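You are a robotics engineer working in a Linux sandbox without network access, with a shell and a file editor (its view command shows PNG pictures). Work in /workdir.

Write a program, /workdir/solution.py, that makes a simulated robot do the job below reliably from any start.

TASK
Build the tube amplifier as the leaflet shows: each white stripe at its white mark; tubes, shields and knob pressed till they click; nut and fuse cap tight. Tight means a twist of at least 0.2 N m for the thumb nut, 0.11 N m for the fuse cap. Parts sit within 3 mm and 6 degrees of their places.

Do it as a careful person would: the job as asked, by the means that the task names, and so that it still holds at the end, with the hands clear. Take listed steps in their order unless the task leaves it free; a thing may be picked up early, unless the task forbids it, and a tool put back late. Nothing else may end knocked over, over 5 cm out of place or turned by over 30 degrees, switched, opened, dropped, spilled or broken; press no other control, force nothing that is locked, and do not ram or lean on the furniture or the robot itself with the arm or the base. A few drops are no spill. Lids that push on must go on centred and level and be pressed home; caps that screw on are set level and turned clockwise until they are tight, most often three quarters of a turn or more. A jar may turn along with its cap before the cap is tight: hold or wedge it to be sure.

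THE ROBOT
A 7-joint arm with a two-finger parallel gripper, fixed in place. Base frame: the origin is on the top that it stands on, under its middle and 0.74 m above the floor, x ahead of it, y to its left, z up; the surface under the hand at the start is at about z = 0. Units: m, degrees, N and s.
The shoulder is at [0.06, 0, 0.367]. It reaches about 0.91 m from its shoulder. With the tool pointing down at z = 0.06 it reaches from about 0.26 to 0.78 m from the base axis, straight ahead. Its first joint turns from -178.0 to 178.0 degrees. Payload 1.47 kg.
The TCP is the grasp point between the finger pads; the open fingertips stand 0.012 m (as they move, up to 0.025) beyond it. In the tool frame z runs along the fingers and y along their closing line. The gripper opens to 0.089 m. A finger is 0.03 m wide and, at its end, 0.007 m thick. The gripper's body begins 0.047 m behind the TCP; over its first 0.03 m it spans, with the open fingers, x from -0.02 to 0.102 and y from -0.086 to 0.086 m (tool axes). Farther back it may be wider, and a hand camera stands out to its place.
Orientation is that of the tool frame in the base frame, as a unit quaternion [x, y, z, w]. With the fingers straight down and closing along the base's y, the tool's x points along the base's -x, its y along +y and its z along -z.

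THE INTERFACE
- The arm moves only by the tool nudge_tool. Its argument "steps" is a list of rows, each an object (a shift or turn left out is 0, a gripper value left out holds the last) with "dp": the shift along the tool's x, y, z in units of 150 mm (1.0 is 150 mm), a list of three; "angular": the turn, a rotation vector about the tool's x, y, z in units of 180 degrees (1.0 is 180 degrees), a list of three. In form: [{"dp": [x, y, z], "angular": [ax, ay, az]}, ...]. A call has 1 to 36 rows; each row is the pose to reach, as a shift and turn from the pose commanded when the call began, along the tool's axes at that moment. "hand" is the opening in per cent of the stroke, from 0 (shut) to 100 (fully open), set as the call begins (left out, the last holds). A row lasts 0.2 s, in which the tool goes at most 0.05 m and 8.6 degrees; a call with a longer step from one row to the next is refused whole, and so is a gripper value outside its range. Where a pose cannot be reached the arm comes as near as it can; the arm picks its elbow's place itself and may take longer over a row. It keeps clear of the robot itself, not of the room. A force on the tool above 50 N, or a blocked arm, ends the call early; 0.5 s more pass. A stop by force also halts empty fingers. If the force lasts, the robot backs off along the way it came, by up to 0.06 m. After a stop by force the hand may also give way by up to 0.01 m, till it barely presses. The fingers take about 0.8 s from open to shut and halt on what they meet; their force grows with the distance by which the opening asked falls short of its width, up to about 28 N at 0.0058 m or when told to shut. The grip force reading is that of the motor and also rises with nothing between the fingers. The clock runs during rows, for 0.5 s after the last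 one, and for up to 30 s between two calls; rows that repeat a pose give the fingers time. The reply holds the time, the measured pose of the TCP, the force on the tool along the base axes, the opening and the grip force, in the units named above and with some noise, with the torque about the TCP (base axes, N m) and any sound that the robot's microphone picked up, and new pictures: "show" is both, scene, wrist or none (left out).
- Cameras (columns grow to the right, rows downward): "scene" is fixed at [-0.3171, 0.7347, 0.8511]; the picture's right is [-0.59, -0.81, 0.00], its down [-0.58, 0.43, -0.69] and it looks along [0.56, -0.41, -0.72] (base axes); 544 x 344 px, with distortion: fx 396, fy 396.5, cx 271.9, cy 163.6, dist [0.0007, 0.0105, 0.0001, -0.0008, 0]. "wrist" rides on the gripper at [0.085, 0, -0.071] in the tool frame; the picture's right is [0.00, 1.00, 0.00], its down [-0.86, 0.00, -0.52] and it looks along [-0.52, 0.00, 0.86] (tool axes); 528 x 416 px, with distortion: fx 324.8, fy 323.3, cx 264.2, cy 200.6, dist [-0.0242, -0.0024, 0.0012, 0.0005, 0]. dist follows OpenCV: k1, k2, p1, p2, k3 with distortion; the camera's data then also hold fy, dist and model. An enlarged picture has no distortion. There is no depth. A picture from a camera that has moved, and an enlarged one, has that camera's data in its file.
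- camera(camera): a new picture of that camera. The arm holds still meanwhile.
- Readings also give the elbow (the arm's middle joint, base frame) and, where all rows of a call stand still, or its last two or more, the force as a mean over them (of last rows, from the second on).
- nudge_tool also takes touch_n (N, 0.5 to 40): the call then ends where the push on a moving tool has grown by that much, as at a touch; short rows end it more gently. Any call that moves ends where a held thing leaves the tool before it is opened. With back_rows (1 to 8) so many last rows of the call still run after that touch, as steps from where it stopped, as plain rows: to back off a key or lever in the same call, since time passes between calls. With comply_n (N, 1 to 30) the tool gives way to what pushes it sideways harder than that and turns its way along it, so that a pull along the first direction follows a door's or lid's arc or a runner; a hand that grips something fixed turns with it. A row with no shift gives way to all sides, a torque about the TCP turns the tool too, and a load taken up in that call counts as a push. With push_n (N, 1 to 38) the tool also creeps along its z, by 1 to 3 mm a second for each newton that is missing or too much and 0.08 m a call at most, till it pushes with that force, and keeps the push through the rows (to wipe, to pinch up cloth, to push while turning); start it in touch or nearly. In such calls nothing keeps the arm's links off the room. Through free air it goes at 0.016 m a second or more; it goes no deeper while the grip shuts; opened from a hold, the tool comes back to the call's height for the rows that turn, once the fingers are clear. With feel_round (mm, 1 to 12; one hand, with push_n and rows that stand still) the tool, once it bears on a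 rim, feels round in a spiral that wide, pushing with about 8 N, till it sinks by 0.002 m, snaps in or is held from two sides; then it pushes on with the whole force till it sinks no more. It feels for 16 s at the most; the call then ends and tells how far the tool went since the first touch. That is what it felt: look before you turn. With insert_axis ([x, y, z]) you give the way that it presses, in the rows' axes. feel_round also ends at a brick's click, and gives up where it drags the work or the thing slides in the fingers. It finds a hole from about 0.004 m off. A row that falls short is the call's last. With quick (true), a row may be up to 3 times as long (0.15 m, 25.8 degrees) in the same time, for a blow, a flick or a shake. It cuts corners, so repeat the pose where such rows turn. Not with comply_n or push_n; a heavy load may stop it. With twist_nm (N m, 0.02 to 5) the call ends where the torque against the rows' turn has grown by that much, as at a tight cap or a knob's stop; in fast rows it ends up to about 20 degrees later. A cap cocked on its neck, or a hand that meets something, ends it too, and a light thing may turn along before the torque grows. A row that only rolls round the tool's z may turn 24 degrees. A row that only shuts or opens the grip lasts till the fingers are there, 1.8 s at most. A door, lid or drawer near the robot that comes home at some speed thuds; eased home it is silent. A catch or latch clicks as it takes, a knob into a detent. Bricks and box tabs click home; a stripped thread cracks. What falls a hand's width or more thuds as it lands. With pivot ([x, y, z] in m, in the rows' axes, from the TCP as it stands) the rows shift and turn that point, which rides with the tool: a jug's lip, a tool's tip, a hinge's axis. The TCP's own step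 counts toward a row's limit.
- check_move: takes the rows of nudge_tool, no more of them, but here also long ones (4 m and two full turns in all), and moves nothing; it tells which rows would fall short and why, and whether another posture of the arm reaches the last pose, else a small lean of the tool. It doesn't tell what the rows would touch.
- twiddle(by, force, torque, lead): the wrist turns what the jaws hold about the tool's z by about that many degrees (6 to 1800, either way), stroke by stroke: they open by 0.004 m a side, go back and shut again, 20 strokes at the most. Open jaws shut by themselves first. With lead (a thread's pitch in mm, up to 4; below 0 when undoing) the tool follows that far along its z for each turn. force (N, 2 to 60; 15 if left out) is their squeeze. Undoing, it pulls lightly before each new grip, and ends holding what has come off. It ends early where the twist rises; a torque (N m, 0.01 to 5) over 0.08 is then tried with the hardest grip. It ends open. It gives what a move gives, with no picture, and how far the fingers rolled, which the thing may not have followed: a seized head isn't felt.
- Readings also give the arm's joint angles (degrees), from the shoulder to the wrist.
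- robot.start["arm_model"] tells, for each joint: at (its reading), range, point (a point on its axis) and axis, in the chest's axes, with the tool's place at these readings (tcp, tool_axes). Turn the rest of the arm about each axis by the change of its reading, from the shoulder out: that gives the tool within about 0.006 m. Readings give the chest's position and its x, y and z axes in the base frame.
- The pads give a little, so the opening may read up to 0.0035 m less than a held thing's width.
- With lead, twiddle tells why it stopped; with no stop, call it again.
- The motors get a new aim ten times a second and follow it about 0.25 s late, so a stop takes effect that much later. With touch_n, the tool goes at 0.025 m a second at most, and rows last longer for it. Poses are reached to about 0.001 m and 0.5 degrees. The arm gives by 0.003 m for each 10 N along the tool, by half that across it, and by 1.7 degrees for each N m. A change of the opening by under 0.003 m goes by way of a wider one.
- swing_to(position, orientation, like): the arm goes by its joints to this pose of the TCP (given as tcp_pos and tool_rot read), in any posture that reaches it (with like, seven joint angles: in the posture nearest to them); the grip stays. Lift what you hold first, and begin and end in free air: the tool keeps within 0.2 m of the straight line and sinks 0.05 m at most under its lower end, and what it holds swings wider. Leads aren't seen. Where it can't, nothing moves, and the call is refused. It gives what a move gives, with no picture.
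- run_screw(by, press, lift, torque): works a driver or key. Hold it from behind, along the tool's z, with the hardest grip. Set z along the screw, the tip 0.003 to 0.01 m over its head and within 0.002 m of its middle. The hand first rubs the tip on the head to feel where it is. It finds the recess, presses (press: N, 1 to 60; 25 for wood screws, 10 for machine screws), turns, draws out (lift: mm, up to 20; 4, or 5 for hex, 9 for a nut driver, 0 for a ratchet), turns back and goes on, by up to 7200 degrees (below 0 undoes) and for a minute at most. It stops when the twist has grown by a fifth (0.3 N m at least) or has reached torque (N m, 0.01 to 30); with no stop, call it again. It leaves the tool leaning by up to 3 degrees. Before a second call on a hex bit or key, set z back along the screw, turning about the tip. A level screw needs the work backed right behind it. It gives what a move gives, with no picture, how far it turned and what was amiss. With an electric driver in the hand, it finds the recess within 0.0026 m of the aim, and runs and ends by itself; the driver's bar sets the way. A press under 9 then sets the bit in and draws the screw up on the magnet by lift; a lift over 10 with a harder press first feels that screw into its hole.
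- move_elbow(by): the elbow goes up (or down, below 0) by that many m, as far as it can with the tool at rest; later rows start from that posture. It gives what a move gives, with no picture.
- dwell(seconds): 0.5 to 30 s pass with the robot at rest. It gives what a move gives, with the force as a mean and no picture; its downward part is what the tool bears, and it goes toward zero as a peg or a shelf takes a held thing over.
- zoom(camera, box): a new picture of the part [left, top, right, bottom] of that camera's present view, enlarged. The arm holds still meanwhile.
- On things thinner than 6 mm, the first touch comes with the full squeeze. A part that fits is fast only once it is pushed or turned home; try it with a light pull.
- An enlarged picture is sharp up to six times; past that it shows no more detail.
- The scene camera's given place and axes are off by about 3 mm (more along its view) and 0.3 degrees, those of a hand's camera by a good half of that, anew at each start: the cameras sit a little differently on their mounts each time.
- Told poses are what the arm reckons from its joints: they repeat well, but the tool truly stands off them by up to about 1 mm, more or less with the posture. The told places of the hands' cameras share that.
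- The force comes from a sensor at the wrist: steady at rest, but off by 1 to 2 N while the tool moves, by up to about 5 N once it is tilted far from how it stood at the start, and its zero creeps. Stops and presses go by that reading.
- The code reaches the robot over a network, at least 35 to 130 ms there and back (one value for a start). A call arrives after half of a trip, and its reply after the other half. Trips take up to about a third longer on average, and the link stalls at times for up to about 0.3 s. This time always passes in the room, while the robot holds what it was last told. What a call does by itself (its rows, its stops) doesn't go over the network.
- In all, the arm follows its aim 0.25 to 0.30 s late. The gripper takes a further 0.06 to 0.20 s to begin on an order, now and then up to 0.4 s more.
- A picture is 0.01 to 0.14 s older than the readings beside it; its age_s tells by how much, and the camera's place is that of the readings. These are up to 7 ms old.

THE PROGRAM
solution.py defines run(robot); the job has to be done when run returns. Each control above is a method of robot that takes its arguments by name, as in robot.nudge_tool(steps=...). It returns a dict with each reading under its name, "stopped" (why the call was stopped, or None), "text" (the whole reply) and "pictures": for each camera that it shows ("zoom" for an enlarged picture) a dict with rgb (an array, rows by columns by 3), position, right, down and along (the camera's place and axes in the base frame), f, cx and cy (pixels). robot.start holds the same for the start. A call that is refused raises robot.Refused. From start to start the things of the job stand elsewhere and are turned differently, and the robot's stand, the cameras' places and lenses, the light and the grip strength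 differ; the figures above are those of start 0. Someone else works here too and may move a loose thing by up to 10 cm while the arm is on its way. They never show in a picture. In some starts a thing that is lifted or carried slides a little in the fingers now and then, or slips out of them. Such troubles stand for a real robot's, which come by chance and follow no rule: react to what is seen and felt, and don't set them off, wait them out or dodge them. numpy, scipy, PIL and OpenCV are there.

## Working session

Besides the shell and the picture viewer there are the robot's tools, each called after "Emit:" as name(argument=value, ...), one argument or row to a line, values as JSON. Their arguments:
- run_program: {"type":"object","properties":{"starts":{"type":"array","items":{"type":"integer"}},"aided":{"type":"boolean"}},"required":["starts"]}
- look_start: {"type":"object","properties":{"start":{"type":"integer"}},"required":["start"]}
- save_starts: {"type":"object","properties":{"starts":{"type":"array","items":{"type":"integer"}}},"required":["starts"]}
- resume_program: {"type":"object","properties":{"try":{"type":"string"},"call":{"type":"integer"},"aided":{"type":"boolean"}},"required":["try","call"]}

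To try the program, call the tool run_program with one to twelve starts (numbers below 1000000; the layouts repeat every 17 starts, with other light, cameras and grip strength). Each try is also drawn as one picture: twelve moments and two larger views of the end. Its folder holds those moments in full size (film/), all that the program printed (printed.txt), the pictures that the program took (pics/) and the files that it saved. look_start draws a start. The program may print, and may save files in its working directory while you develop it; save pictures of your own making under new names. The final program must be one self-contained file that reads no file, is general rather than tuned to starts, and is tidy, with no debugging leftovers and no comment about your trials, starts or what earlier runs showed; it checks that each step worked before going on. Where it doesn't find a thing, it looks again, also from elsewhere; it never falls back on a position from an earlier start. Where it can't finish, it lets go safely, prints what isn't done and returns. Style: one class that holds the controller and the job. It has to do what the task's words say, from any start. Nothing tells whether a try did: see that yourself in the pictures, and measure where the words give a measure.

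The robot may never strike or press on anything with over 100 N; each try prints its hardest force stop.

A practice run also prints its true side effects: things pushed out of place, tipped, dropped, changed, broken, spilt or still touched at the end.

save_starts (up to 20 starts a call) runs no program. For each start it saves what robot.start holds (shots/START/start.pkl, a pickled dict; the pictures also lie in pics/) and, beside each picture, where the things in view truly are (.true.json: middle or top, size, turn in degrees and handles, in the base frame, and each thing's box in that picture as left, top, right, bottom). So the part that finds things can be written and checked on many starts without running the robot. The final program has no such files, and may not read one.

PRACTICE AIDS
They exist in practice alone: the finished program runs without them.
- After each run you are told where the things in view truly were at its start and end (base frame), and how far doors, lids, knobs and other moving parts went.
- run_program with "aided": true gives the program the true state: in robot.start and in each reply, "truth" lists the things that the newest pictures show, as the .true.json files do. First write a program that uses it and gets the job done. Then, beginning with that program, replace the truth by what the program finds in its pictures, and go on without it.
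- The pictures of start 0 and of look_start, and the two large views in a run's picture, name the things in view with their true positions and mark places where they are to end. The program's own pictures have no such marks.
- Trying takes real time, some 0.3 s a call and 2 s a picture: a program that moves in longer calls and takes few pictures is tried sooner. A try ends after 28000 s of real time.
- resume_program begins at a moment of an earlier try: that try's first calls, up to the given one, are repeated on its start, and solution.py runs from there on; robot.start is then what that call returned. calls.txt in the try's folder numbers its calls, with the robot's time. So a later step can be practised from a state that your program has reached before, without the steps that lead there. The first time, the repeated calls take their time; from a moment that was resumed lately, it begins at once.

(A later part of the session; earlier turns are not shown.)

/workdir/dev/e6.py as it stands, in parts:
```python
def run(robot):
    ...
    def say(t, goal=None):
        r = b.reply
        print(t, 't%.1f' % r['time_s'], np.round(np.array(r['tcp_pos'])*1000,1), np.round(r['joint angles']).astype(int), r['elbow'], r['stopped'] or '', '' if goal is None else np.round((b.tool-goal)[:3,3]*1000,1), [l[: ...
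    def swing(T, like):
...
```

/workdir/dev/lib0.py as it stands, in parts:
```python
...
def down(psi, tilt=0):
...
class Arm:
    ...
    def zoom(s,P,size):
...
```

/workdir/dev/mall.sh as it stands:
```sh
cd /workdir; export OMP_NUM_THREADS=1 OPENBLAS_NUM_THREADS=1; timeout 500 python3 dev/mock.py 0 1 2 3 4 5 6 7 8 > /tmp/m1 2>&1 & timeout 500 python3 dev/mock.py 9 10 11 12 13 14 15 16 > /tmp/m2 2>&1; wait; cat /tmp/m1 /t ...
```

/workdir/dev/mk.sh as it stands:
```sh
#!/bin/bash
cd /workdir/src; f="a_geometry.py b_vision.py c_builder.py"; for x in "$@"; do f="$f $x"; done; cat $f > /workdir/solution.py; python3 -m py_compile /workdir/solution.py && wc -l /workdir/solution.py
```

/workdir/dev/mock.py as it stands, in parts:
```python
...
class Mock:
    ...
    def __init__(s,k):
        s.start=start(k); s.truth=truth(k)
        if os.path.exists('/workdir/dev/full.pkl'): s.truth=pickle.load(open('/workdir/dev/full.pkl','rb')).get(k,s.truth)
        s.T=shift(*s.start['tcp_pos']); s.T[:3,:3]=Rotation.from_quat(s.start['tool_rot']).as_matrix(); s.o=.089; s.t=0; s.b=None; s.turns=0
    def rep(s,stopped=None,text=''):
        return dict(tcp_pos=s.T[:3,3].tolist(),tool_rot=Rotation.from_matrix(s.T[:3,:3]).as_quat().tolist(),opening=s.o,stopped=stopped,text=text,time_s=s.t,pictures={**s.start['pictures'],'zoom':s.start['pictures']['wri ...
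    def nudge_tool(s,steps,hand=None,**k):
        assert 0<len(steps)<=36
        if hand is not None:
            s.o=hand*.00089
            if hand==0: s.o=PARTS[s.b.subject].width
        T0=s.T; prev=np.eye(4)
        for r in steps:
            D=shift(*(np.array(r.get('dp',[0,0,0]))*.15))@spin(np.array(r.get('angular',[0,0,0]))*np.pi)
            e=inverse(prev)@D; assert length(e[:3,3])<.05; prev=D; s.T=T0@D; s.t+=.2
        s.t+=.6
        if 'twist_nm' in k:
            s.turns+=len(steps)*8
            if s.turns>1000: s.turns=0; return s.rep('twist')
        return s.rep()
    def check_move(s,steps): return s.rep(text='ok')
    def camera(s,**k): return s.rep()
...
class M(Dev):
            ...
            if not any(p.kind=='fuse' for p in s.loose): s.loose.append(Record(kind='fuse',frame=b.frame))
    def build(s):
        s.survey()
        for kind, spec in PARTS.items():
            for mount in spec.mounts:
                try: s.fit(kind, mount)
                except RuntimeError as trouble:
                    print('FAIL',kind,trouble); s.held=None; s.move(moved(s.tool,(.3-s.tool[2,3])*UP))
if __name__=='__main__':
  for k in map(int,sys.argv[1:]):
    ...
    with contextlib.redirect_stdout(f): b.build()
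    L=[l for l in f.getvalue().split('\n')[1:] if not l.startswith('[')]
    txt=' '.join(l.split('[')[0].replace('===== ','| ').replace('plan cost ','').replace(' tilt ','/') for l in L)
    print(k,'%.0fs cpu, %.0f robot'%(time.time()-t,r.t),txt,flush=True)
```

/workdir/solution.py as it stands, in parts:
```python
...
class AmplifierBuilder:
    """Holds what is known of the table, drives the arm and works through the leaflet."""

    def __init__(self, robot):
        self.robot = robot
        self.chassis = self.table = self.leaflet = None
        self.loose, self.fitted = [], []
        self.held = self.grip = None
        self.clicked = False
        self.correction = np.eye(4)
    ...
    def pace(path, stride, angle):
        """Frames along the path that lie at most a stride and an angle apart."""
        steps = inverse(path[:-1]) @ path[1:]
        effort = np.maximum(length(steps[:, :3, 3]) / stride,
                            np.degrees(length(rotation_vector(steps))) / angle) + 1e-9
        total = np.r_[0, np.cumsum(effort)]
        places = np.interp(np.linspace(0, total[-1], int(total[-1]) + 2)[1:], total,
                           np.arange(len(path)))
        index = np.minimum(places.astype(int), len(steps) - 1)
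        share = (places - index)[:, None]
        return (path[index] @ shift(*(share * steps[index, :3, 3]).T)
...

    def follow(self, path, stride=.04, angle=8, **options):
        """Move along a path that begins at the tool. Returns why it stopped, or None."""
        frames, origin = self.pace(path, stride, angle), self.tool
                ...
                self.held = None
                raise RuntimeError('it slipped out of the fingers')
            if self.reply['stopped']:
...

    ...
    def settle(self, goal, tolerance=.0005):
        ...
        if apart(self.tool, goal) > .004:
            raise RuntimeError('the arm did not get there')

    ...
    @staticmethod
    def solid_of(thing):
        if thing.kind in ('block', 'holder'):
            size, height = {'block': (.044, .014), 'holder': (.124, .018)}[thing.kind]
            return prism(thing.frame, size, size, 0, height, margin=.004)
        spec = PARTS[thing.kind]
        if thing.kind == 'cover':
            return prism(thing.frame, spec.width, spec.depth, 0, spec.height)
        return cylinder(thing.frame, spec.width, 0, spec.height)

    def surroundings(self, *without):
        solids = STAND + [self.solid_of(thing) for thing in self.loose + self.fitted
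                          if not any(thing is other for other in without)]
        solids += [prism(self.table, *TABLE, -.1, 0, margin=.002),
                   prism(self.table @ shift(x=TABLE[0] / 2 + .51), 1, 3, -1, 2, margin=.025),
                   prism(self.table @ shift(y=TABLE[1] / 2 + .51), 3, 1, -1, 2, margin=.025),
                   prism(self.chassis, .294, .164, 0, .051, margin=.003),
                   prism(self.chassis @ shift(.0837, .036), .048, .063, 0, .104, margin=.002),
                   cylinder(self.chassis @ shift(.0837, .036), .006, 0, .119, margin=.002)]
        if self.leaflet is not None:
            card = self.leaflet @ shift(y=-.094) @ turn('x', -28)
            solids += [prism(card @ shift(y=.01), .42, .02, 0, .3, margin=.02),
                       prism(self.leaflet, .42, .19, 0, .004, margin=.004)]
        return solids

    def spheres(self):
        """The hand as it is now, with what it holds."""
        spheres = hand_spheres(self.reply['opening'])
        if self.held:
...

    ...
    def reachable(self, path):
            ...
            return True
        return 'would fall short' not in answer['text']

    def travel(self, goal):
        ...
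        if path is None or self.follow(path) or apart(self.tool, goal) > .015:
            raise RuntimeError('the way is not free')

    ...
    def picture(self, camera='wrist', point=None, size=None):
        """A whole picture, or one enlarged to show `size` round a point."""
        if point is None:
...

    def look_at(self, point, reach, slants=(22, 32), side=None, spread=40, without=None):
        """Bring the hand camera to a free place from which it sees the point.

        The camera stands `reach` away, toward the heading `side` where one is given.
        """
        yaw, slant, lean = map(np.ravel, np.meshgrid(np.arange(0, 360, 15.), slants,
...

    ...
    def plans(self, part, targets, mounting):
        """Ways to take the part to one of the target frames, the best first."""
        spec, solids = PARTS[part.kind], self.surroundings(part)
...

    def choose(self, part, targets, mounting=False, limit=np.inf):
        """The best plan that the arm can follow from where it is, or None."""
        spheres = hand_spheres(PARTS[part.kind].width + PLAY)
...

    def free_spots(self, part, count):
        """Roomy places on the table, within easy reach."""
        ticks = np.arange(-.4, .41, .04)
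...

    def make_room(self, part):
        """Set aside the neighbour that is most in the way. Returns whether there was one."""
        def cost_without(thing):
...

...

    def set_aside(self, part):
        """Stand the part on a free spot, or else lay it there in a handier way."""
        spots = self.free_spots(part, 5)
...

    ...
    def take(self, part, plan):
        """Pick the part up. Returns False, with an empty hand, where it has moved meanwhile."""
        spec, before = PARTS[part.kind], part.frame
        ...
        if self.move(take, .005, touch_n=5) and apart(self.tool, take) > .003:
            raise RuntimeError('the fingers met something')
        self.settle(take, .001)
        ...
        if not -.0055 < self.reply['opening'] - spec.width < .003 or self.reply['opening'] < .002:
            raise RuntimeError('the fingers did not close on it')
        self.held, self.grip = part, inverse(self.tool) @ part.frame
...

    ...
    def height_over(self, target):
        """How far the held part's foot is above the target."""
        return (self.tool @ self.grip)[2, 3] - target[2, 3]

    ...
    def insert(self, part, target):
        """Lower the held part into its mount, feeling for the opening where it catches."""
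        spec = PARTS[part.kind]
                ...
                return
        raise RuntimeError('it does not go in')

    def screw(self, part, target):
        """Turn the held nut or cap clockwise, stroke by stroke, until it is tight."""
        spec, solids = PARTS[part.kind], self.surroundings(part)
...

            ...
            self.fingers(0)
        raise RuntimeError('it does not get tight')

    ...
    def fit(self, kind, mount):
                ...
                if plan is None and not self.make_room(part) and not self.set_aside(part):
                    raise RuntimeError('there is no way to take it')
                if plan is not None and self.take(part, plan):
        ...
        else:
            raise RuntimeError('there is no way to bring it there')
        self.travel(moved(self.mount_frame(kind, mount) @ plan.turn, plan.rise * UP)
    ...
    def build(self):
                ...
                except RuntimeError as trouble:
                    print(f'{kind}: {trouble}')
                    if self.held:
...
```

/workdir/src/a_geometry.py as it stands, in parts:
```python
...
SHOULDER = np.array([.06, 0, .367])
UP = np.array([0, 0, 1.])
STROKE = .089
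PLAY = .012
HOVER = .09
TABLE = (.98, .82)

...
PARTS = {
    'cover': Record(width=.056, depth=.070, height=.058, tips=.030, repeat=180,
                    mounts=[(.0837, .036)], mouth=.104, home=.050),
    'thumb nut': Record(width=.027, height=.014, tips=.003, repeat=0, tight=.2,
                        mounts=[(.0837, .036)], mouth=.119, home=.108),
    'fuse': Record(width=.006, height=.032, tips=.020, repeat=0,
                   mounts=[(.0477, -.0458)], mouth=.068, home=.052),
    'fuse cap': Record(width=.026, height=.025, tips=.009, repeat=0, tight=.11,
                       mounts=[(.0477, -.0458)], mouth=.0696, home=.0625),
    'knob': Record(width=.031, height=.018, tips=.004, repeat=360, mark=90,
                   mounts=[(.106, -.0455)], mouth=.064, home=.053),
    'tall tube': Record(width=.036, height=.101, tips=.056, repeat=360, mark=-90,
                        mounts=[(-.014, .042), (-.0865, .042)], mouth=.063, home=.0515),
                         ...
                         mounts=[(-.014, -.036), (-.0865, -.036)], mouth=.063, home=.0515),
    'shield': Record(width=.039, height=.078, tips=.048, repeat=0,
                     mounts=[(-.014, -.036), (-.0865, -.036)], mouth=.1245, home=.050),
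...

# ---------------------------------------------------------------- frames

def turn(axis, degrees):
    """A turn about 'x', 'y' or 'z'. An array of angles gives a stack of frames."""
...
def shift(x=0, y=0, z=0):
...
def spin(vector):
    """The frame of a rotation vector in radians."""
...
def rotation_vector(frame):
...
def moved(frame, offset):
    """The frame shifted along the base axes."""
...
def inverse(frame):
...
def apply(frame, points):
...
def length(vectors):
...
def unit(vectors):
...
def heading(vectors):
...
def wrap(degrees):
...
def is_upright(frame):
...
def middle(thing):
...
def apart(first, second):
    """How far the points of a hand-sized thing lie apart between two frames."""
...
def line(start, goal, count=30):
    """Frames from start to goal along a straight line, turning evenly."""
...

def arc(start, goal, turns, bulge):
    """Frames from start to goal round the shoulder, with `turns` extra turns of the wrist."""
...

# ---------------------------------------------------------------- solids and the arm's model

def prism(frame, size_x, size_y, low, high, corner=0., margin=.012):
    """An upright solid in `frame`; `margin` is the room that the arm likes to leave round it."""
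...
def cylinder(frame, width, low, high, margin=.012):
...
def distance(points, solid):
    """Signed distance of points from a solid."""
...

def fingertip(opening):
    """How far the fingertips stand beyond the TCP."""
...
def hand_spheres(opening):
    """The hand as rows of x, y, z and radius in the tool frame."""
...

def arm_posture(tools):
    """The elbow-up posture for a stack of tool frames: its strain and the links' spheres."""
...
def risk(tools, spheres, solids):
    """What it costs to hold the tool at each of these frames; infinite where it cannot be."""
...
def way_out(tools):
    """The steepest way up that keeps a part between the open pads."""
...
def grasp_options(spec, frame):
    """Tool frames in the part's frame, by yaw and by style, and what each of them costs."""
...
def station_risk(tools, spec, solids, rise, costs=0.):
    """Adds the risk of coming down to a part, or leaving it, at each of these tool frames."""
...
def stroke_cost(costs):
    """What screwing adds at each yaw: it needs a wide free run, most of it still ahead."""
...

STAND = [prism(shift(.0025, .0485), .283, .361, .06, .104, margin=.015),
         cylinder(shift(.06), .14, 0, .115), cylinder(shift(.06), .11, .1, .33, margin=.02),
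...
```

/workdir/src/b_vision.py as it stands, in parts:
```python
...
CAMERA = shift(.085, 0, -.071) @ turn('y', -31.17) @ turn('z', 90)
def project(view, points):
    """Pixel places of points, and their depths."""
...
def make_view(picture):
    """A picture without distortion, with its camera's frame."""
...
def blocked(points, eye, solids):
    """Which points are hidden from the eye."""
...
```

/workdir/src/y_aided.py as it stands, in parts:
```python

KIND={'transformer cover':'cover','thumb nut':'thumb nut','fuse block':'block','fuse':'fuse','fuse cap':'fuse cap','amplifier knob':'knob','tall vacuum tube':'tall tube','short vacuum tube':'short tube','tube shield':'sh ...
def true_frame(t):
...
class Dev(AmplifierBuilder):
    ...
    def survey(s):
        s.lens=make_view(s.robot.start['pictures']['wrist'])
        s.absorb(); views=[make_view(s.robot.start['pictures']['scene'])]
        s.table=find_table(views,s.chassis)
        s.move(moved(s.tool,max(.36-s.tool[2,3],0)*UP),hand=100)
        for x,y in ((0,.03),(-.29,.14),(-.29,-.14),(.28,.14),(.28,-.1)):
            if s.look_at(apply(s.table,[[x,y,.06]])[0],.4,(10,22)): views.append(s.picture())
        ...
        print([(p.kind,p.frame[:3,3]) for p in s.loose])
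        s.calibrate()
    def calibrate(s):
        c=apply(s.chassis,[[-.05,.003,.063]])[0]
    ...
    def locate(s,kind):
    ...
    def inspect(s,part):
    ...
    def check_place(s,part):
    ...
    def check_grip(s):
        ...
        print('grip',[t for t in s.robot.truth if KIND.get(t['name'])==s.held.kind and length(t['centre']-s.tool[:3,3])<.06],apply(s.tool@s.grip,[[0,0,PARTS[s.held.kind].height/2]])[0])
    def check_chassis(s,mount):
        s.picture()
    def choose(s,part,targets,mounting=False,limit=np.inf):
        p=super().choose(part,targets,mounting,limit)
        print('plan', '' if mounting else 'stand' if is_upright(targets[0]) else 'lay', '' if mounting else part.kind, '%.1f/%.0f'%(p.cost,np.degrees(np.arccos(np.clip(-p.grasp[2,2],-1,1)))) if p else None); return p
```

```bash
cd /workdir && python3 - <<'E'
import re
p='src/a_geometry.py'; s=open(p).read()
a=s.index('def arc(start'); b=s.index('# ---------------------------------------------------------------- solids')
s=s[:a].rstrip()+'\n\n\n'+s[b:]
s=s.replace('''def arm_posture(tools):''','''def forward(joints):
    """The tool's frames for a stack of joint angles."""
    frame = shift(*SHOULDER)
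    links = [(0, 0), (0, 0), (0, 0), (.0525, .293), (-.0775, .3425), (0, 0), (-.076, .247)]
    for (x, z), axis, angle in zip(links, 'zyzyzyz', joints.T):
        frame = frame @ shift(x, 0, z) @ turn(axis, angle)
    return frame @ turn('z', 180)


def joints_for(tool):
    """Joint angles that bring the tool to this frame with the elbow up."""
    bearing = heading(tool[:3, 3] - SHOULDER)
    joints = np.array([bearing, 0, 0, 130, 0, 50, wrap(bearing - heading(tool[:3, 0]))])
    trials = np.diag([1, 1, .3, 1, 1, 1, 1])
    for _ in range(16):
        tools = forward(np.vstack([joints, joints + trials]))
        errors = np.c_[(tool - tools)[:, :3, 3], .25 * rotation_vector(tool @ inverse(tools))]
        slopes = errors[0] - errors[1:]
        step = slopes @ np.linalg.solve(slopes.T @ slopes + 1e-7 * np.eye(6), errors[0]) @ trials
        joints = joints + step / max(1, np.abs(step).max() / 25)
    return wrap(joints + [0, 0, 0, -90, 0, 0, 0]) + [0, 0, 0, 90, 0, 0, 0]


def arm_posture(tools):''')
s=s.replace("repeat=0, tight=.2,","repeat=0, tight=.2, pitch=.0015,").replace("repeat=0, tight=.11,","repeat=0, tight=.11, pitch=.002,")
s=s.replace('''

# ---------------------------------------------------------------- frames''','''TRANSFORMER = Record(width=.063, depth=.048, height=.104, tips=.08)


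# ---------------------------------------------------------------- frames''',1)
s=s.replace("}\nTRANSFORMER","}\nTRANSFORMER")
open(p,'w').write(s)
E
sed -n 36,46p src/a_geometry.py
cat > src/c_builder.py <<'E'


# ---------------------------------------------------------------- the controller and the job

class AmplifierBuilder:
    """Holds what is known of the table, drives the arm and works through the leaflet."""

    def __init__(self, robot):
        self.robot = robot
        self.chassis = self.table = self.leaflet = None
        self.loose, self.fitted, self.out_of_reach = [], [], []
        self.held = self.grip = None
        self.clicked = False
        self.correction = np.eye(4)
        self.read(robot.start)

    # ------------------------------------------------------------ the arm

    def read(self, reply):
        self.reply = reply
        self.tool = shift(*reply['tcp_pos'])
        self.tool[:3, :3] = Rotation.from_quat(reply['tool_rot']).as_matrix()
        self.clicked |= any(text.startswith('heard') and 'snap' in text
                            for text in reply['text'].splitlines())
        if self.held and reply['opening'] < .3 * PARTS[self.held.kind].width:
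            self.held = None
            raise RuntimeError('it slipped out of the fingers')

    @staticmethod
    def rows(origin, frames):
        return [{'dp': (step[:3, 3] / .15).tolist(),
                 'angular': (rotation_vector(step) / np.pi).tolist()}
                for step in inverse(origin) @ frames]

    @staticmethod
    def pace(path, stride, angle):
        """Frames along the path that lie at most a stride and an angle apart."""
        steps = inverse(path[:-1]) @ path[1:]
        effort = np.maximum(length(steps[:, :3, 3]) / stride,
                            np.degrees(length(rotation_vector(steps))) / angle) + 1e-9
        total = np.r_[0, np.cumsum(effort)]
        places = np.interp(np.linspace(0, total[-1], int(total[-1]) + 2)[1:], total,
                           np.arange(len(path)))
        index = np.minimum(places.astype(int), len(steps) - 1)
        share = (places - index)[:, None]
        return (path[index] @ shift(*(share * steps[index, :3, 3]).T)
                @ spin(share * rotation_vector(steps[index])))

    def follow(self, path, stride=.04, angle=8, **options):
        """Move along a path that begins at the tool. Returns why it stopped, or None."""
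        frames, origin = self.pace(np.asarray(path), stride, angle), path[0]
        for batch in np.array_split(frames, (len(frames) + 35) // 36):
            self.read(self.robot.nudge_tool(steps=self.rows(origin, batch), **options))
            origin = batch[-1]
            if self.reply['stopped']:
                return self.reply['stopped']
        return None

    def move(self, goal, stride=.03, **options):
        return self.follow([self.tool, goal], stride, **options)

    def fingers(self, opening):
        if opening > 0:
            self.held = None
        self.read(self.robot.nudge_tool(steps=[{}], hand=percent(opening)))

    def ask(self, frames):
        """What the arm says about going through these frames from where it is."""
        try:
            return self.robot.check_move(steps=self.rows(self.tool, frames))['text']
        except self.robot.Refused:
            return ''

    def can_follow(self, path):
        frames = self.pace(np.array([self.tool, *path]), .02, 8)
        chosen = np.linspace(0, len(frames) - 1, min(len(frames), 36)).round().astype(int)
        return 'would fall short' not in self.ask(frames[chosen])

    def has_posture(self, tool):
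        answer = self.ask(tool[None])
        return 'would fall short' not in answer or 'another posture of the arm reaches' in answer

    def require_reach(self, tool):
        if not self.can_follow([tool]):
            self.out_of_reach.append(tool)
            raise RuntimeError('the arm does not reach there')

    def swing(self, tool, joints):
        """Go by the joints, which also brings the elbow back up. Returns False if refused."""
        try:
            self.read(self.robot.swing_to(
                position=tool[:3, 3].tolist(), like=joints.tolist(),
                orientation=Rotation.from_matrix(tool[:3, :3]).as_quat().tolist()))
        except self.robot.Refused:
            return False
        if self.reply['stopped']:
            raise RuntimeError('the arm met something')
        return True

    def route(self, start, goal, spheres):
        """The safest short way: up, a swing of the joints, and down. None where there is none."""
        solids = self.surroundings(self.held, margin=.035)
        ends = risk(np.array([start, goal]), spheres, solids).clip(max=20).max()
        best = Record(cost=np.inf)
        for rise in (0, .04, .08, .13, .19, .26):
            if 5 * rise >= best.cost:
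                break
            height = max(start[2, 3], goal[2, 3]) + rise
            tops = [moved(end, (height - end[2, 3]) * UP) for end in (start, goal)]
            joints = np.linspace(*map(joints_for, tops), 41)
            across = np.array([tops[0], *forward(joints[1:-1]), tops[1]])
            path = np.vstack([line(start, tops[0], 6), across, line(tops[1], goal, 6)])
            away = length(path[:, :3, 3] - start[:3, 3]) > .02
            away |= length(path[:, :3, 0] - start[:3, 0]) > .2
            wide = np.abs(joints[0] - joints[-1]).max() > 30
            cost = (5 * rise + 2 * (wide and joints[:, 3].max() > 164)
                    + max(risk(path, spheres, solids)[away].max(initial=0) - ends, 0))
            if cost < best.cost:
                best = Record(cost=cost, across=across, joints=joints, wide=wide)
        return best if np.isfinite(best.cost) else None

    def travel(self, goal, opening=None):
        """Go to a frame in free air, with the fingers set to `opening` on the way."""
        spheres = self.spheres() if opening is None else np.vstack([self.spheres(),
                                                                    hand_spheres(opening)])
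        way = self.route(self.tool, goal, spheres)
        if way is None:
            raise RuntimeError('the way is not free')
        options = {} if opening is None else {'hand': percent(opening)}
        rest = list(way.across)
        if way.wide or abs(self.reply['joint angles'][2]) > 30:
            if options or apart(self.tool, rest[0]) > .005:
                self.move(rest[0], .04, **options)
                options = {}
            chord = line(rest[0], rest[-1], 41)
            for stage in (20, 40) if length((way.across - chord)[:, :3, 3]).max() > .15 else (40,):
                if self.swing(way.across[stage], way.joints[stage]):
                    rest = list(way.across[stage + 1:])
        if rest or apart(self.tool, goal) > .005:
            self.follow([self.tool, *rest, goal], **options)
        if apart(self.tool, goal) > .015:
            self.out_of_reach.append(goal)
            raise RuntimeError('the arm did not get there')

    # ------------------------------------------------------------ the surroundings

    def surroundings(self, *without, margin=0.):
        """Everything that the arm has to keep clear of, by at least `margin` if it can."""
        solids = STAND + [solid_of(thing) for thing in self.loose + self.fitted
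                          if not any(thing is other for other in without)]
        solids += [prism(self.table, *TABLE, -.1, 0, margin=.002),
                   prism(self.table @ shift(x=TABLE[0] / 2 + .51), 1, 3, -1, 2, margin=.025),
                   prism(self.table @ shift(y=TABLE[1] / 2 + .51), 3, 1, -1, 2, margin=.025)]
        solids += chassis_solids(self.chassis)
        if self.leaflet is not None:
            card = self.leaflet @ shift(y=-.094) @ turn('x', -28)
            solids += [prism(card @ shift(y=.01), .42, .02, 0, .3, margin=.02),
                       prism(self.leaflet, .42, .19, 0, .004, margin=.004)]
        return [Record(**{**vars(solid), 'margin': max(solid.margin, margin)}) for solid in solids]

    def spheres(self):
        """The hand as it is now, with what it holds."""
        spheres = hand_spheres(self.reply['opening'])
        if self.held:
            spec = PARTS[self.held.kind]
            radius = np.hypot(spec.width, getattr(spec, 'depth', 0)) / 2
            heights = np.linspace(.008, spec.height - .008, 4)
            spheres = np.vstack([spheres, np.c_[apply(self.grip, heights[:, None] * UP),
                                                np.full(4, radius)]])
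        return spheres

    # ------------------------------------------------------------ looking

    def picture(self, camera='wrist', point=None, size=None):
        """A whole picture, or one enlarged to show `size` round a point."""
        if point is None:
            reply = self.robot.camera(camera=camera)
        else:
            lens = Record(**{**vars(self.lens), 'into': inverse(self.tool @ CAMERA)})
            pixel, depth = project(lens, [point])
            half = lens.size / 2 * np.clip(size / depth * lens.focal[0] / lens.size[1], 1 / 6, .99)
            centre = np.clip(pixel[0], half + .1, lens.size - half - .1)
            reply = self.robot.zoom(camera=camera, box=[*map(float, centre - half),
                                                        *map(float, centre + half)])
        view = make_view(reply['pictures'][camera if point is None else 'zoom'])
        if camera == 'wrist':
            view.frame = view.told @ self.correction
            view.into = inverse(view.frame)
        return view

    def look_at(self, point, reach, slants=(22, 32), side=None, spread=40, without=None):
        """Bring the hand camera to a free place from which it sees the point.

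        The camera stands `reach` away, toward the heading `side` where one is given.
        """
        yaw, slant, lean = map(np.ravel, np.meshgrid(np.arange(0, 360, 15.), slants,
                                                     (-25, -12, 0, 12, 25, 40)))
        outward = turn('z', heading(point - SHOULDER))
        tools = outward @ turn('y', -lean) @ inverse(outward) @ turn('z', yaw) @ turn('x', 180)
        eyes = point + reach * (turn('z', yaw) @ turn('y', slant))[:, :3, 2]
        tools = moved(tools, eyes - (tools @ CAMERA)[:, :3, 3])
        seen = apply(inverse(tools @ CAMERA), [point])[:, 0]
        off_axis = np.degrees(np.arccos(unit(seen)[:, 2]))
        cost = risk(tools, hand_spheres(LOOKING), self.surroundings(margin=.03))
        cost += (off_axis / 20) ** 2 + (lean / 40) ** 2
        cost += np.degrees(length(rotation_vector(inverse(self.tool) @ tools))) / 120
        cost[(off_axis > 26) | (seen[:, 1] > .3 * seen[:, 2])] = np.inf
        if side is not None:
            cost += 3 * (wrap(yaw - side) / spread) ** 2
        covers, attempts = self.surroundings(without), 0
        for index in np.argsort(cost)[:min(np.isfinite(cost).sum(), 60)]:
            if blocked(point[None], eyes[index], covers)[0] or self.is_banned(tools[index]):
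                continue
            try:
                self.travel(tools[index], LOOKING)
                return True
            except RuntimeError:
                attempts += 1
                if attempts == 4:
                    break
        return False

    # ------------------------------------------------------------ planning grasps

    def is_banned(self, tool):
        return any(length(moved(tool, (other - tool)[2, 3] * UP)[:3] - other[:3]).max() < .25
                   and length((tool - other)[:2, 3]) < .02 for other in self.out_of_reach)

    def taking_costs(self, part, solids):
        spec = PARTS[part.kind]
        yaws, grasps, costs = grasp_options(spec, part.frame)
        return yaws, grasps, station_risk(part.frame @ grasps, spec, solids, HOVER, costs)

    def plans(self, part, targets, mounting):
        """Ways to take the part to one of the target frames, the best first."""
        spec, solids = PARTS[part.kind], self.surroundings(part)
        yaws, grasps, taking = self.taking_costs(part, solids)
        upright = is_upright(targets[0])
        if upright:
            taking[grasps[..., 2, 2] > .02] = np.inf
        styles = [style for style in np.argsort(taking.min(0))[:14]
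                  if np.isfinite(taking[:, style].min())]
        grasps, taking = grasps[:, styles], taking[:, styles]
        if upright and not mounting:
            grasps = turn('z', yaws - yaws[taking.argmin(0)][:, None]).swapaxes(0, 1) @ grasps[
                taking.argmin(0), np.arange(len(styles))]
            taking = np.where(taking == taking.min(0), taking, np.inf)
        repeat = (spec.repeat if mounting else 0) if upright else 360
        rise = spec.mouth - spec.home + .06 if mounting else HOVER
        needed = np.where(np.isfinite(taking) | (repeat < 360), 0., np.inf)
        placing = np.array([station_risk(target @ grasps, spec, solids, rise, needed)
                            for target in targets])
        if mounting and hasattr(spec, 'tight'):
            placing += stroke_cost(placing[0])
        fits = (yaws[:, None] - yaws) % (repeat or 10) == 0
        costs = np.where(fits[..., None], taking[:, None] + placing[:, None], np.inf)
        while costs.size and np.isfinite(costs.min()):
            which, first, second, style = np.unravel_index(costs.argmin(), costs.shape)
            yield Record(grasp=grasps[first, style], rise=rise, cost=costs.min(),
                         turn=turn('z', yaws[second] - yaws[first]), target=targets[which])
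            alike = [np.abs(wrap(yaws - yaws[index])) < 25 for index in (first, second)]
            costs[which, alike[0][:, None] & alike[1], style] = np.inf

    def choose(self, part, targets, mounting=False, limit=np.inf):
        """The best plan that the arm can follow from where it is, or None."""
        spheres = hand_spheres(PARTS[part.kind].width + PLAY)
        for plan in itertools.islice(self.plans(part, targets, mounting), 25):
            if plan.cost > limit:
                break
            take, place = part.frame @ plan.grasp, plan.target @ plan.turn @ plan.grasp
            over = moved(take, HOVER * way_out(take)), moved(place, plan.rise * UP)
            if (not self.is_banned(take) and not self.is_banned(place)
                    and self.route(self.tool, over[0], spheres) and self.route(*over, spheres)
                    and self.has_posture(take) and self.has_posture(place)):
                return plan
        return None

    def free_spots(self, part, count):
        """Roomy places on the table, within easy reach."""
        ticks = np.arange(-.4, .41, .04)
        spots = apply(self.table, [[x, .8 * y, 0] for x in ticks for y in ticks])
        room = np.min([distance(spots + height * UP, solid) for solid in self.surroundings(part)
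                       if solid.margin > .002 for height in (.003, .08)], 0)
        radius = length((spots - SHOULDER)[:, :2])
        worth = np.minimum(room, .13) - np.maximum(np.abs(radius - .42) - .1, 0) / 2
        chosen = []
        while len(chosen) < count and (worth.max() > .05 or not chosen):
            chosen.append(spots[worth.argmax()])
            worth[length(spots - chosen[-1]) < .09] = -1
        return chosen

    # ------------------------------------------------------------ taking and putting down

    def take(self, part, plan):
        """Pick the part up. Returns False, with an empty hand, where it has moved meanwhile."""
        spec, before = PARTS[part.kind], part.frame
        take = part.frame @ plan.grasp
        self.travel(moved(take, HOVER * way_out(take)), spec.width + PLAY)
        self.check_place(part)
        if apart(part.frame, before) > .005:
            return False
        take = part.frame @ plan.grasp
        overlap = spec.height - spec.tips if is_upright(part.frame) else spec.width
        self.grasp(take, spec.width, overlap)
        self.held, self.grip = part, inverse(self.tool) @ part.frame
        self.grip[1, 3] -= apply(self.grip, [inverse(self.grip)[:3, 3] * UP])[0, 1]
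        self.move(moved(self.tool, .02 * way_out(take)), .008)
        self.move(moved(take, HOVER * way_out(take)))
        return True

    def grasp(self, tool, width, overlap):
        """Come down round a thing and shut the fingers on it."""
        self.require_reach(tool)
        self.move(moved(tool, (overlap + .01) * way_out(tool)))
        if self.move(tool, .005, touch_n=5) and apart(self.tool, tool) > .003:
            raise RuntimeError('the fingers met something')
        self.fingers(0)
        if not max(width - .0055, .002) < self.reply['opening'] < width + .003:
            self.let_go(width + PLAY)
            raise RuntimeError('the fingers did not close on it')

    def let_go(self, opening):
        """Open the fingers and draw them up and away."""
        self.fingers(opening)
        self.move(moved(self.tool, .07 * way_out(self.tool)), .02)

    def put_down(self, target):
        part = self.held
        self.travel(moved(target, HOVER * UP) @ inverse(self.grip))
        self.check_grip()
        rest = target @ inverse(self.grip)
        self.require_reach(rest)
        self.move(moved(rest, .016 * UP))
        self.move(moved(rest, .005 * UP))
        self.move(moved(self.tool, -.012 * UP), .0015, touch_n=2.5)
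        part.frame = self.tool @ self.grip
        part.frame[2, 3] = target[2, 3]
        self.let_go(PARTS[part.kind].width + PLAY)

    def set_aside(self, part):
        """Stand the part on a free spot, or else lay it there in a handier way."""
        spots = self.free_spots(part, 5)
        stood = [shift(*spot) for spot in spots]
        lying = moved(part.frame, middle(part) * [-1, -1, 0])
        laid = [shift(*spot) @ turn('z', heading(spot - SHOULDER) - heading(lying[:3, 2]) + angle)
                @ lying for spot in spots[:2] for angle in (-110, -70, 70, 110)]
        plan = self.choose(part, stood, limit=np.inf if is_upright(part.frame) else 10)
        if plan is None and not is_upright(part.frame):
            plan = self.choose(part, laid, limit=14)
        if plan is None:
            return False
        if self.take(part, plan):
            self.put_down(plan.target @ plan.turn)
        return True

    def make_room(self, part):
        """Set aside the neighbour that is most in the way. Returns whether there was one."""
        def cost_without(thing):
            return self.taking_costs(part, self.surroundings(part, thing))[2].min()

        near = [thing for thing in self.loose if thing is not part and thing.kind in PARTS
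                and length(middle(thing) - middle(part)) < .13]
        worst = min(near, key=cost_without, default=None)
        if worst is None or not cost_without(worst) + 3 < cost_without(None):
            return False
        self.inspect(worst)
        return self.set_aside(worst)

    # ------------------------------------------------------------ mounting

    def height_over(self, target):
        """How far the held part's foot is above the target."""
        return (self.tool @ self.grip)[2, 3] - target[2, 3]

    def insert(self, part, target):
        """Lower the held part into its mount, feeling for the opening where it catches."""
        spec = PARTS[part.kind]
        mouth, home = spec.mouth - spec.home, target @ inverse(self.grip)
        self.require_reach(home)
        self.move(moved(home, (mouth + .016) * UP))
        self.move(moved(home, (mouth + .007) * UP))
        self.clicked = False
        self.follow([self.tool, moved(home, (mouth + .002) * UP), moved(home, -.002 * UP)],
                    .002 if mouth < .03 else .004, touch_n=4)
        for push in (8, 12, 16, None):
            height = self.height_over(target)
            print('height', part.kind, round(height * 1000, 1), self.clicked)
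            if height < mouth + .002 if hasattr(spec, 'tight') else height < .003 and (
                    self.clicked or not hasattr(spec, 'clicks')):
                return
            if push:
                self.read(self.robot.nudge_tool(steps=[{}] * 3, push_n=push, feel_round=3,
                                                insert_axis=(-UP @ self.tool[:3, :3]).tolist()))
        raise RuntimeError('it does not go in')

    def free_turn(self, part, axis, depth, sense):
        """How far the hand can go round the axis from where it is, down to `depth` lower."""
        yaws = sense * np.arange(0, 361, 5.)
        tools = axis @ turn('z', yaws) @ inverse(axis) @ self.tool
        costs = risk(np.array([tools, moved(tools, -depth * UP)]),
                     hand_spheres(PARTS[part.kind].width + .008), self.surroundings(part)).max(0)
        last = np.argmax(np.r_[costs[1:] > max(5, costs[0] + 1), True])
        while last > 2 and not self.can_follow(moved(tools[:last + 1], -depth * UP)):
            last -= 2
        return yaws[last]

    def screw(self, part, target):
        """Turn the held nut or cap clockwise, stroke by stroke, until it is tight."""
        spec = PARTS[part.kind]
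        axis, depth = shift(*(self.tool @ self.grip)[:2, 3]), self.height_over(target)
        hand = inverse(axis) @ self.tool
        ahead, behind = (self.free_turn(part, axis, depth, sense) for sense in (-1, 1))

        def sunk(turned):
            return np.minimum(turned / 360 * spec.pitch, depth)

        def angle():
            return heading((self.tool @ inverse(hand))[:3, 0])

        def load():
            force, lever = np.array(self.reply['contact_force']), (self.tool - axis)[:3, 3]
            return np.r_[force, self.reply['moment'][2] + np.cross(lever, force)[2]]

        start, turned, share = 0., 0., np.linspace(0, 1, 60)
        while turned < 1.5 * 360 * depth / spec.pitch + 720:
            angles = start + share * (ahead - start)
            lower = sunk(turned + start - angles) + .0008 * np.minimum(10 * share, 1)
            stopped = self.follow(axis @ shift(z=-lower) @ turn('z', angles) @ hand,
                                  angle=15 if depth - sunk(turned) > 2 * spec.pitch else 10,
                                  quick=True, twist_nm=1.2 * spec.tight)
            end = ahead if not stopped else start - (start - angle() + 5) % 360 + 5
            turned += start - end
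            holding = load()
            self.fingers(spec.width + .008)
            *force, twist = holding - load()
            print('stroke', round(start), round(end), 'turned', round(turned), 'left', round(1000 * (depth - sunk(turned)), 1), np.round(force, 1), 'twist', round(twist, 3))
            if twist > 1.15 * spec.tight:
                return
            axis = moved(axis, np.clip([force[0], force[1], 0], -10, 10) * .00007)
            start = behind
            back = axis @ shift(z=-sunk(turned)) @ turn('z', end + share * (start - end)) @ hand
            self.follow([self.tool, *back[1:]], angle=20, quick=True)
            self.fingers(0)
            if abs(self.reply['opening'] - spec.width) > .004:
                raise RuntimeError('it has come off its thread')
        raise RuntimeError('it does not get tight')

    def fit(self, kind, mount):
        spec = PARTS[kind]
        part = self.locate(kind)
        for _ in range(7):
            if is_upright(part.frame):
                plan = self.choose(part, [mount_frame(self.chassis, spec, mount)], True, 16)
                if plan is None and not self.make_room(part) and not self.set_aside(part):
                    raise RuntimeError('there is no way to take it')
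                if plan is not None and self.take(part, plan):
                    break
            elif not self.set_aside(part) and not self.make_room(part):
                raise RuntimeError('there is no way to take it')
            self.inspect(part)
        else:
            raise RuntimeError('there is no way to bring it there')
        self.travel(moved(plan.target @ plan.turn, plan.rise * UP) @ inverse(self.grip))
        self.check_grip()
        self.check_chassis(mount)
        target = mount_frame(self.chassis, spec, mount) @ plan.turn
        self.insert(part, target)
        if hasattr(spec, 'tight'):
            self.screw(part, target)
        self.let_go(spec.width + PLAY)
        part.frame = target
        self.loose = [thing for thing in self.loose if thing is not part]
        self.fitted.append(part)
        self.check_seat(part)

    def draw_chassis_out(self):
        """Where the stand leaves the hand no room, draw the chassis a little away from it."""
        def swung(angle):
            return self.chassis @ shift(-.125) @ turn('z', angle) @ shift(.125)

        angles = np.arange(0, 12, 2.2)
        costs = [mounting_cost(swung(angle)) + .5 * angle + 3 * (angle > 0) for angle in angles]
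        print('slide costs', np.round(costs, 1))
        angle = angles[np.argmin(costs)]
        if angle == 0:
            return
        frames = np.array([swung(share * angle) for share in (0, .5, 1)]) @ shift(.0837, .036)
        frames = frames @ turn('z', 90)
        _, grasps, costs = grasp_options(TRANSFORMER, frames[0])
        costs[1::2] = np.inf
        solids = [solid for solid in self.surroundings() if not hasattr(solid, 'transformer')]
        costs = sum(station_risk(frame @ grasps, TRANSFORMER, solids, HOVER, costs)
                    for frame in frames)
        print('drag cost', costs.min())
        if not np.isfinite(costs.min()):
            return
        tools = frames @ grasps[np.unravel_index(costs.argmin(), costs.shape)]
        self.travel(moved(tools[0], HOVER * UP), TRANSFORMER.width + PLAY)
        self.grasp(tools[0], TRANSFORMER.width, .04)
        self.follow([tools[0], *moved(tools, .003 * UP)], .003)
        self.move(moved(self.tool, (tools[-1] - self.tool)[2, 3] * UP))
        self.let_go(TRANSFORMER.width + PLAY)
        self.chassis = swung(angle)

    def build(self):
        self.survey()
        try:
            self.draw_chassis_out()
        except RuntimeError as trouble:
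            print(f'slide: {trouble}')
        self.calibrate()
        for kind, spec in PARTS.items():
            for mount in spec.mounts:
                for _ in range(3):
                    try:
                        self.fit(kind, mount)
                        break
                    except RuntimeError as trouble:
                        print(f'{kind}: {trouble}')
                        self.recover()

    def recover(self):
        self.move(moved(self.tool, max(.25 - self.tool[2, 3], .02) * UP), .02)
        if self.held:
            part = self.held
            spots = self.free_spots(part, 5)
            targets = np.array([shift(*spot) @ turn('z', yaw) for spot in spots
                                for yaw in range(0, 360, 30)])
            costs = station_risk(targets @ inverse(self.grip), PARTS[part.kind],
                                 self.surroundings(part), HOVER)
            self.put_down(targets[costs.argmin()])


def run(robot):
    AmplifierBuilder(robot).build()
E
python3 - <<'E'
p='/workdir/src/a_geometry.py'; s=open(p).read()
s=s.replace("PLAY = .012\n","PLAY = .012\nLOOKING = .07\n")
s=s.replace("repeat=360, mark=90,","repeat=360, mark=90, clicks=True,").replace("repeat=360, mark=-90,","repeat=360, mark=-90, clicks=True,").replace("tips=.048, repeat=0,","tips=.048, repeat=0, clicks=True,")
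s=s.replace('''def fingertip(opening):''','''def solid_of(thing):
    if thing.kind in ('block', 'holder'):
        size, height = {'block': (.044, .014), 'holder': (.124, .018)}[thing.kind]
        return prism(thing.frame, size, size, 0, height, margin=.004)
    spec = PARTS[thing.kind]
    if thing.kind == 'cover':
        return prism(thing.frame, spec.width, spec.depth, 0, spec.height)
    return cylinder(thing.frame, spec.width, 0, spec.height)


def chassis_solids(chassis):
    stud = chassis @ shift(.0837, .036)
    core = [prism(stud, .048, .063, 0, .104, margin=.002), cylinder(stud, .006, 0, .119, .002)]
    for solid in core:
        solid.transformer = True
    return [prism(chassis, .294, .164, 0, .051, margin=.003)] + core


def mount_frame(chassis, spec, mount):
    return chassis @ shift(*mount, spec.home) @ turn('z', getattr(spec, 'mark', 0))


def percent(opening):
    return float(np.clip(100 * opening / STROKE, 0, 100))


def fingertip(opening):''')
s=s.replace('''STAND = [''','''def mounting_cost(chassis):
    """How awkward the whole job is with the chassis standing at this frame."""
    total, solids = 0, STAND + chassis_solids(chassis)
    for kind, spec in PARTS.items():
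        for mount in spec.mounts:
            target = mount_frame(chassis, spec, mount)
            _, grasps, costs = grasp_options(spec, target)
            costs = station_risk(target @ grasps, spec, solids, spec.mouth - spec.home + .06, costs)
            if hasattr(spec, 'tight'):
                costs += stroke_cost(costs)
            total += min(costs.min(), 40) ** 2 / 8
            solids = solids + [solid_of(Record(kind=kind, frame=target))] * (kind != 'fuse') * (
                kind != 'short tube')
    return total


STAND = [''')
open(p,'w').write(s)
p='/workdir/src/y_aided.py'; s=open(p).read()
s=s.replace("""        s.move(moved(s.tool,max(.36-s.tool[2,3],0)*UP),hand=100)
""","""        s.move(moved(s.tool,(.42-s.tool[2,3])*UP))
        home=turn('z',heading(s.chassis[:3,3]-SHOULDER)); home=moved(home@shift(.32,0,.42)@turn('x',180),SHOULDER*[1,1,0])
        if not s.swing(home,joints_for(home)): print('NO HOME')
""").replace("        s.calibrate()\n","")
s=s.replace("""    def check_chassis(s,mount):
        s.picture()
""","""    def check_chassis(s,mount):
        s.picture()
    def check_seat(s,part):
        s.picture()
        print('seat',[(t['centre'],t['yaw'],t['tilt']) for t in s.robot.truth if KIND.get(t['name'])==part.kind and length(t['centre']-middle(part))<.04],middle(part),heading(s.chassis[:3,0]))
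    def recover(s):
        super().recover()
        c=[p for p in s.loose if p.kind==s.subject]
        s.picture('scene')
        if s.look_at(s.chassis[:3,3],.4,(10,22)): s.picture()
""")
open(p,'w').write(s)
p='/workdir/dev/mock.py'; s=open(p).read()
s=s.replace("contact_force=[0,0,0],moment=[0,0,0])","contact_force=[0,0,0],moment=[0,0,.5 if stopped else 0],**{'joint angles':[0]*7})")
s=s.replace("if hand==0: s.o=PARTS[s.b.subject].width","if hand==0: s.o=PARTS[s.b.subject].width if hasattr(s.b,'subject') else .063")
s=s.replace("        if 'twist_nm' in k:","        if 'push_n' in k: return s.rep(text='heard: snap')\n        if 'twist_nm' in k:")
s=s.replace("    def check_move","    def swing_to(s,position,orientation,like):\n        s.T=shift(*position); s.T[:3,:3]=Rotation.from_quat(orientation).as_matrix(); s.t+=3\n        e=apart(forward(np.array([like]))[0],s.T)\n        if e>.005 or abs(like[6])>175 or abs(like[4])>175 or abs(like[2])>40: print('IK',round(e,3),np.round(like))\n        return s.rep()\n    def check_move")
a=s.index("    def build(s):"); b=s.index("if __name__")
s=s[:a]+"    def check_seat(s,p): pass\n"+s[b:]
s=s.replace("if not l.startswith('[')]","if not l.startswith(('[','height','stroke'))]").replace("l.split('[')[0]","(l.split('[')[0] if l[:3]=='===' else l)")
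open(p,'w').write(s)
E
dev/mk.sh y_aided.py && bash dev/mall.sh
```

```text
                        mounts=[(-.014, .042), (-.0865, .042)], mouth=.063, home=.0515),
    'short tube': Record(width=.031, height=.073, tips=.038, repeat=360, mark=-90,
                         mounts=[(-.014, -.036), (-.0865, -.036)], mouth=.063, home=.0515),
    'shield': Record(width=.039, height=.078, tips=.048, repeat=0,
                     mounts=[(-.014, -.036), (-.0865, -.036)], mouth=.1245, home=.050),
}
TRANSFORMER = Record(width=.063, depth=.048, height=.104, tips=.08)


# ---------------------------------------------------------------- frames

1032 /workdir/solution.py
0 9s cpu, 555 robot slide costs [14.9 15.7 14.7 14.2 14. 14.6] drag cost 1.6812327699042156 | cover 0.8/0 | thumb nut 6.4/8 thumb nut: it does not get tight | thumb nut 4.8/8 thumb nut: it does not get tight | thumb nut 4.8/8 thumb nut: it does not get tight fuse: not found fuse: not found fuse: not found | fuse cap 4.2/16 fuse cap: it does not get tight | fuse cap 4.2/16 fuse cap: it does not get tight | fuse cap 4.2/16 fuse cap: it does not get tight | knob 6.7/25 | tall tube 0.0/0 | tall tube stand tall tube 0.8/55 0.0/0 | short tube 0.6/8 | short tube 0.0/0 | shield 1.2/8 | shield 2.1/16 
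1 10s cpu, 491 robot slide costs [ 9.2 12.1 12. 12.3 12.8 13.5] | cover 0.6/8 thumb nut: not found thumb nut: not found thumb nut: not found | fuse NO LOOK 5.0/35 | fuse cap 4.2/16 fuse cap: it does not get tight | fuse cap 4.2/16 fuse cap: it does not get tight | fuse cap 4.2/16 fuse cap: it does not get tight | knob 3.4/16 | tall tube stand tall tube 0.6/45 0.0/0 | tall tube stand tall tube 0.6/45 0.0/0 | short tube 0.5/8 | short tube 0.0/0 | shield 1.0/8 | shield 1.0/8 
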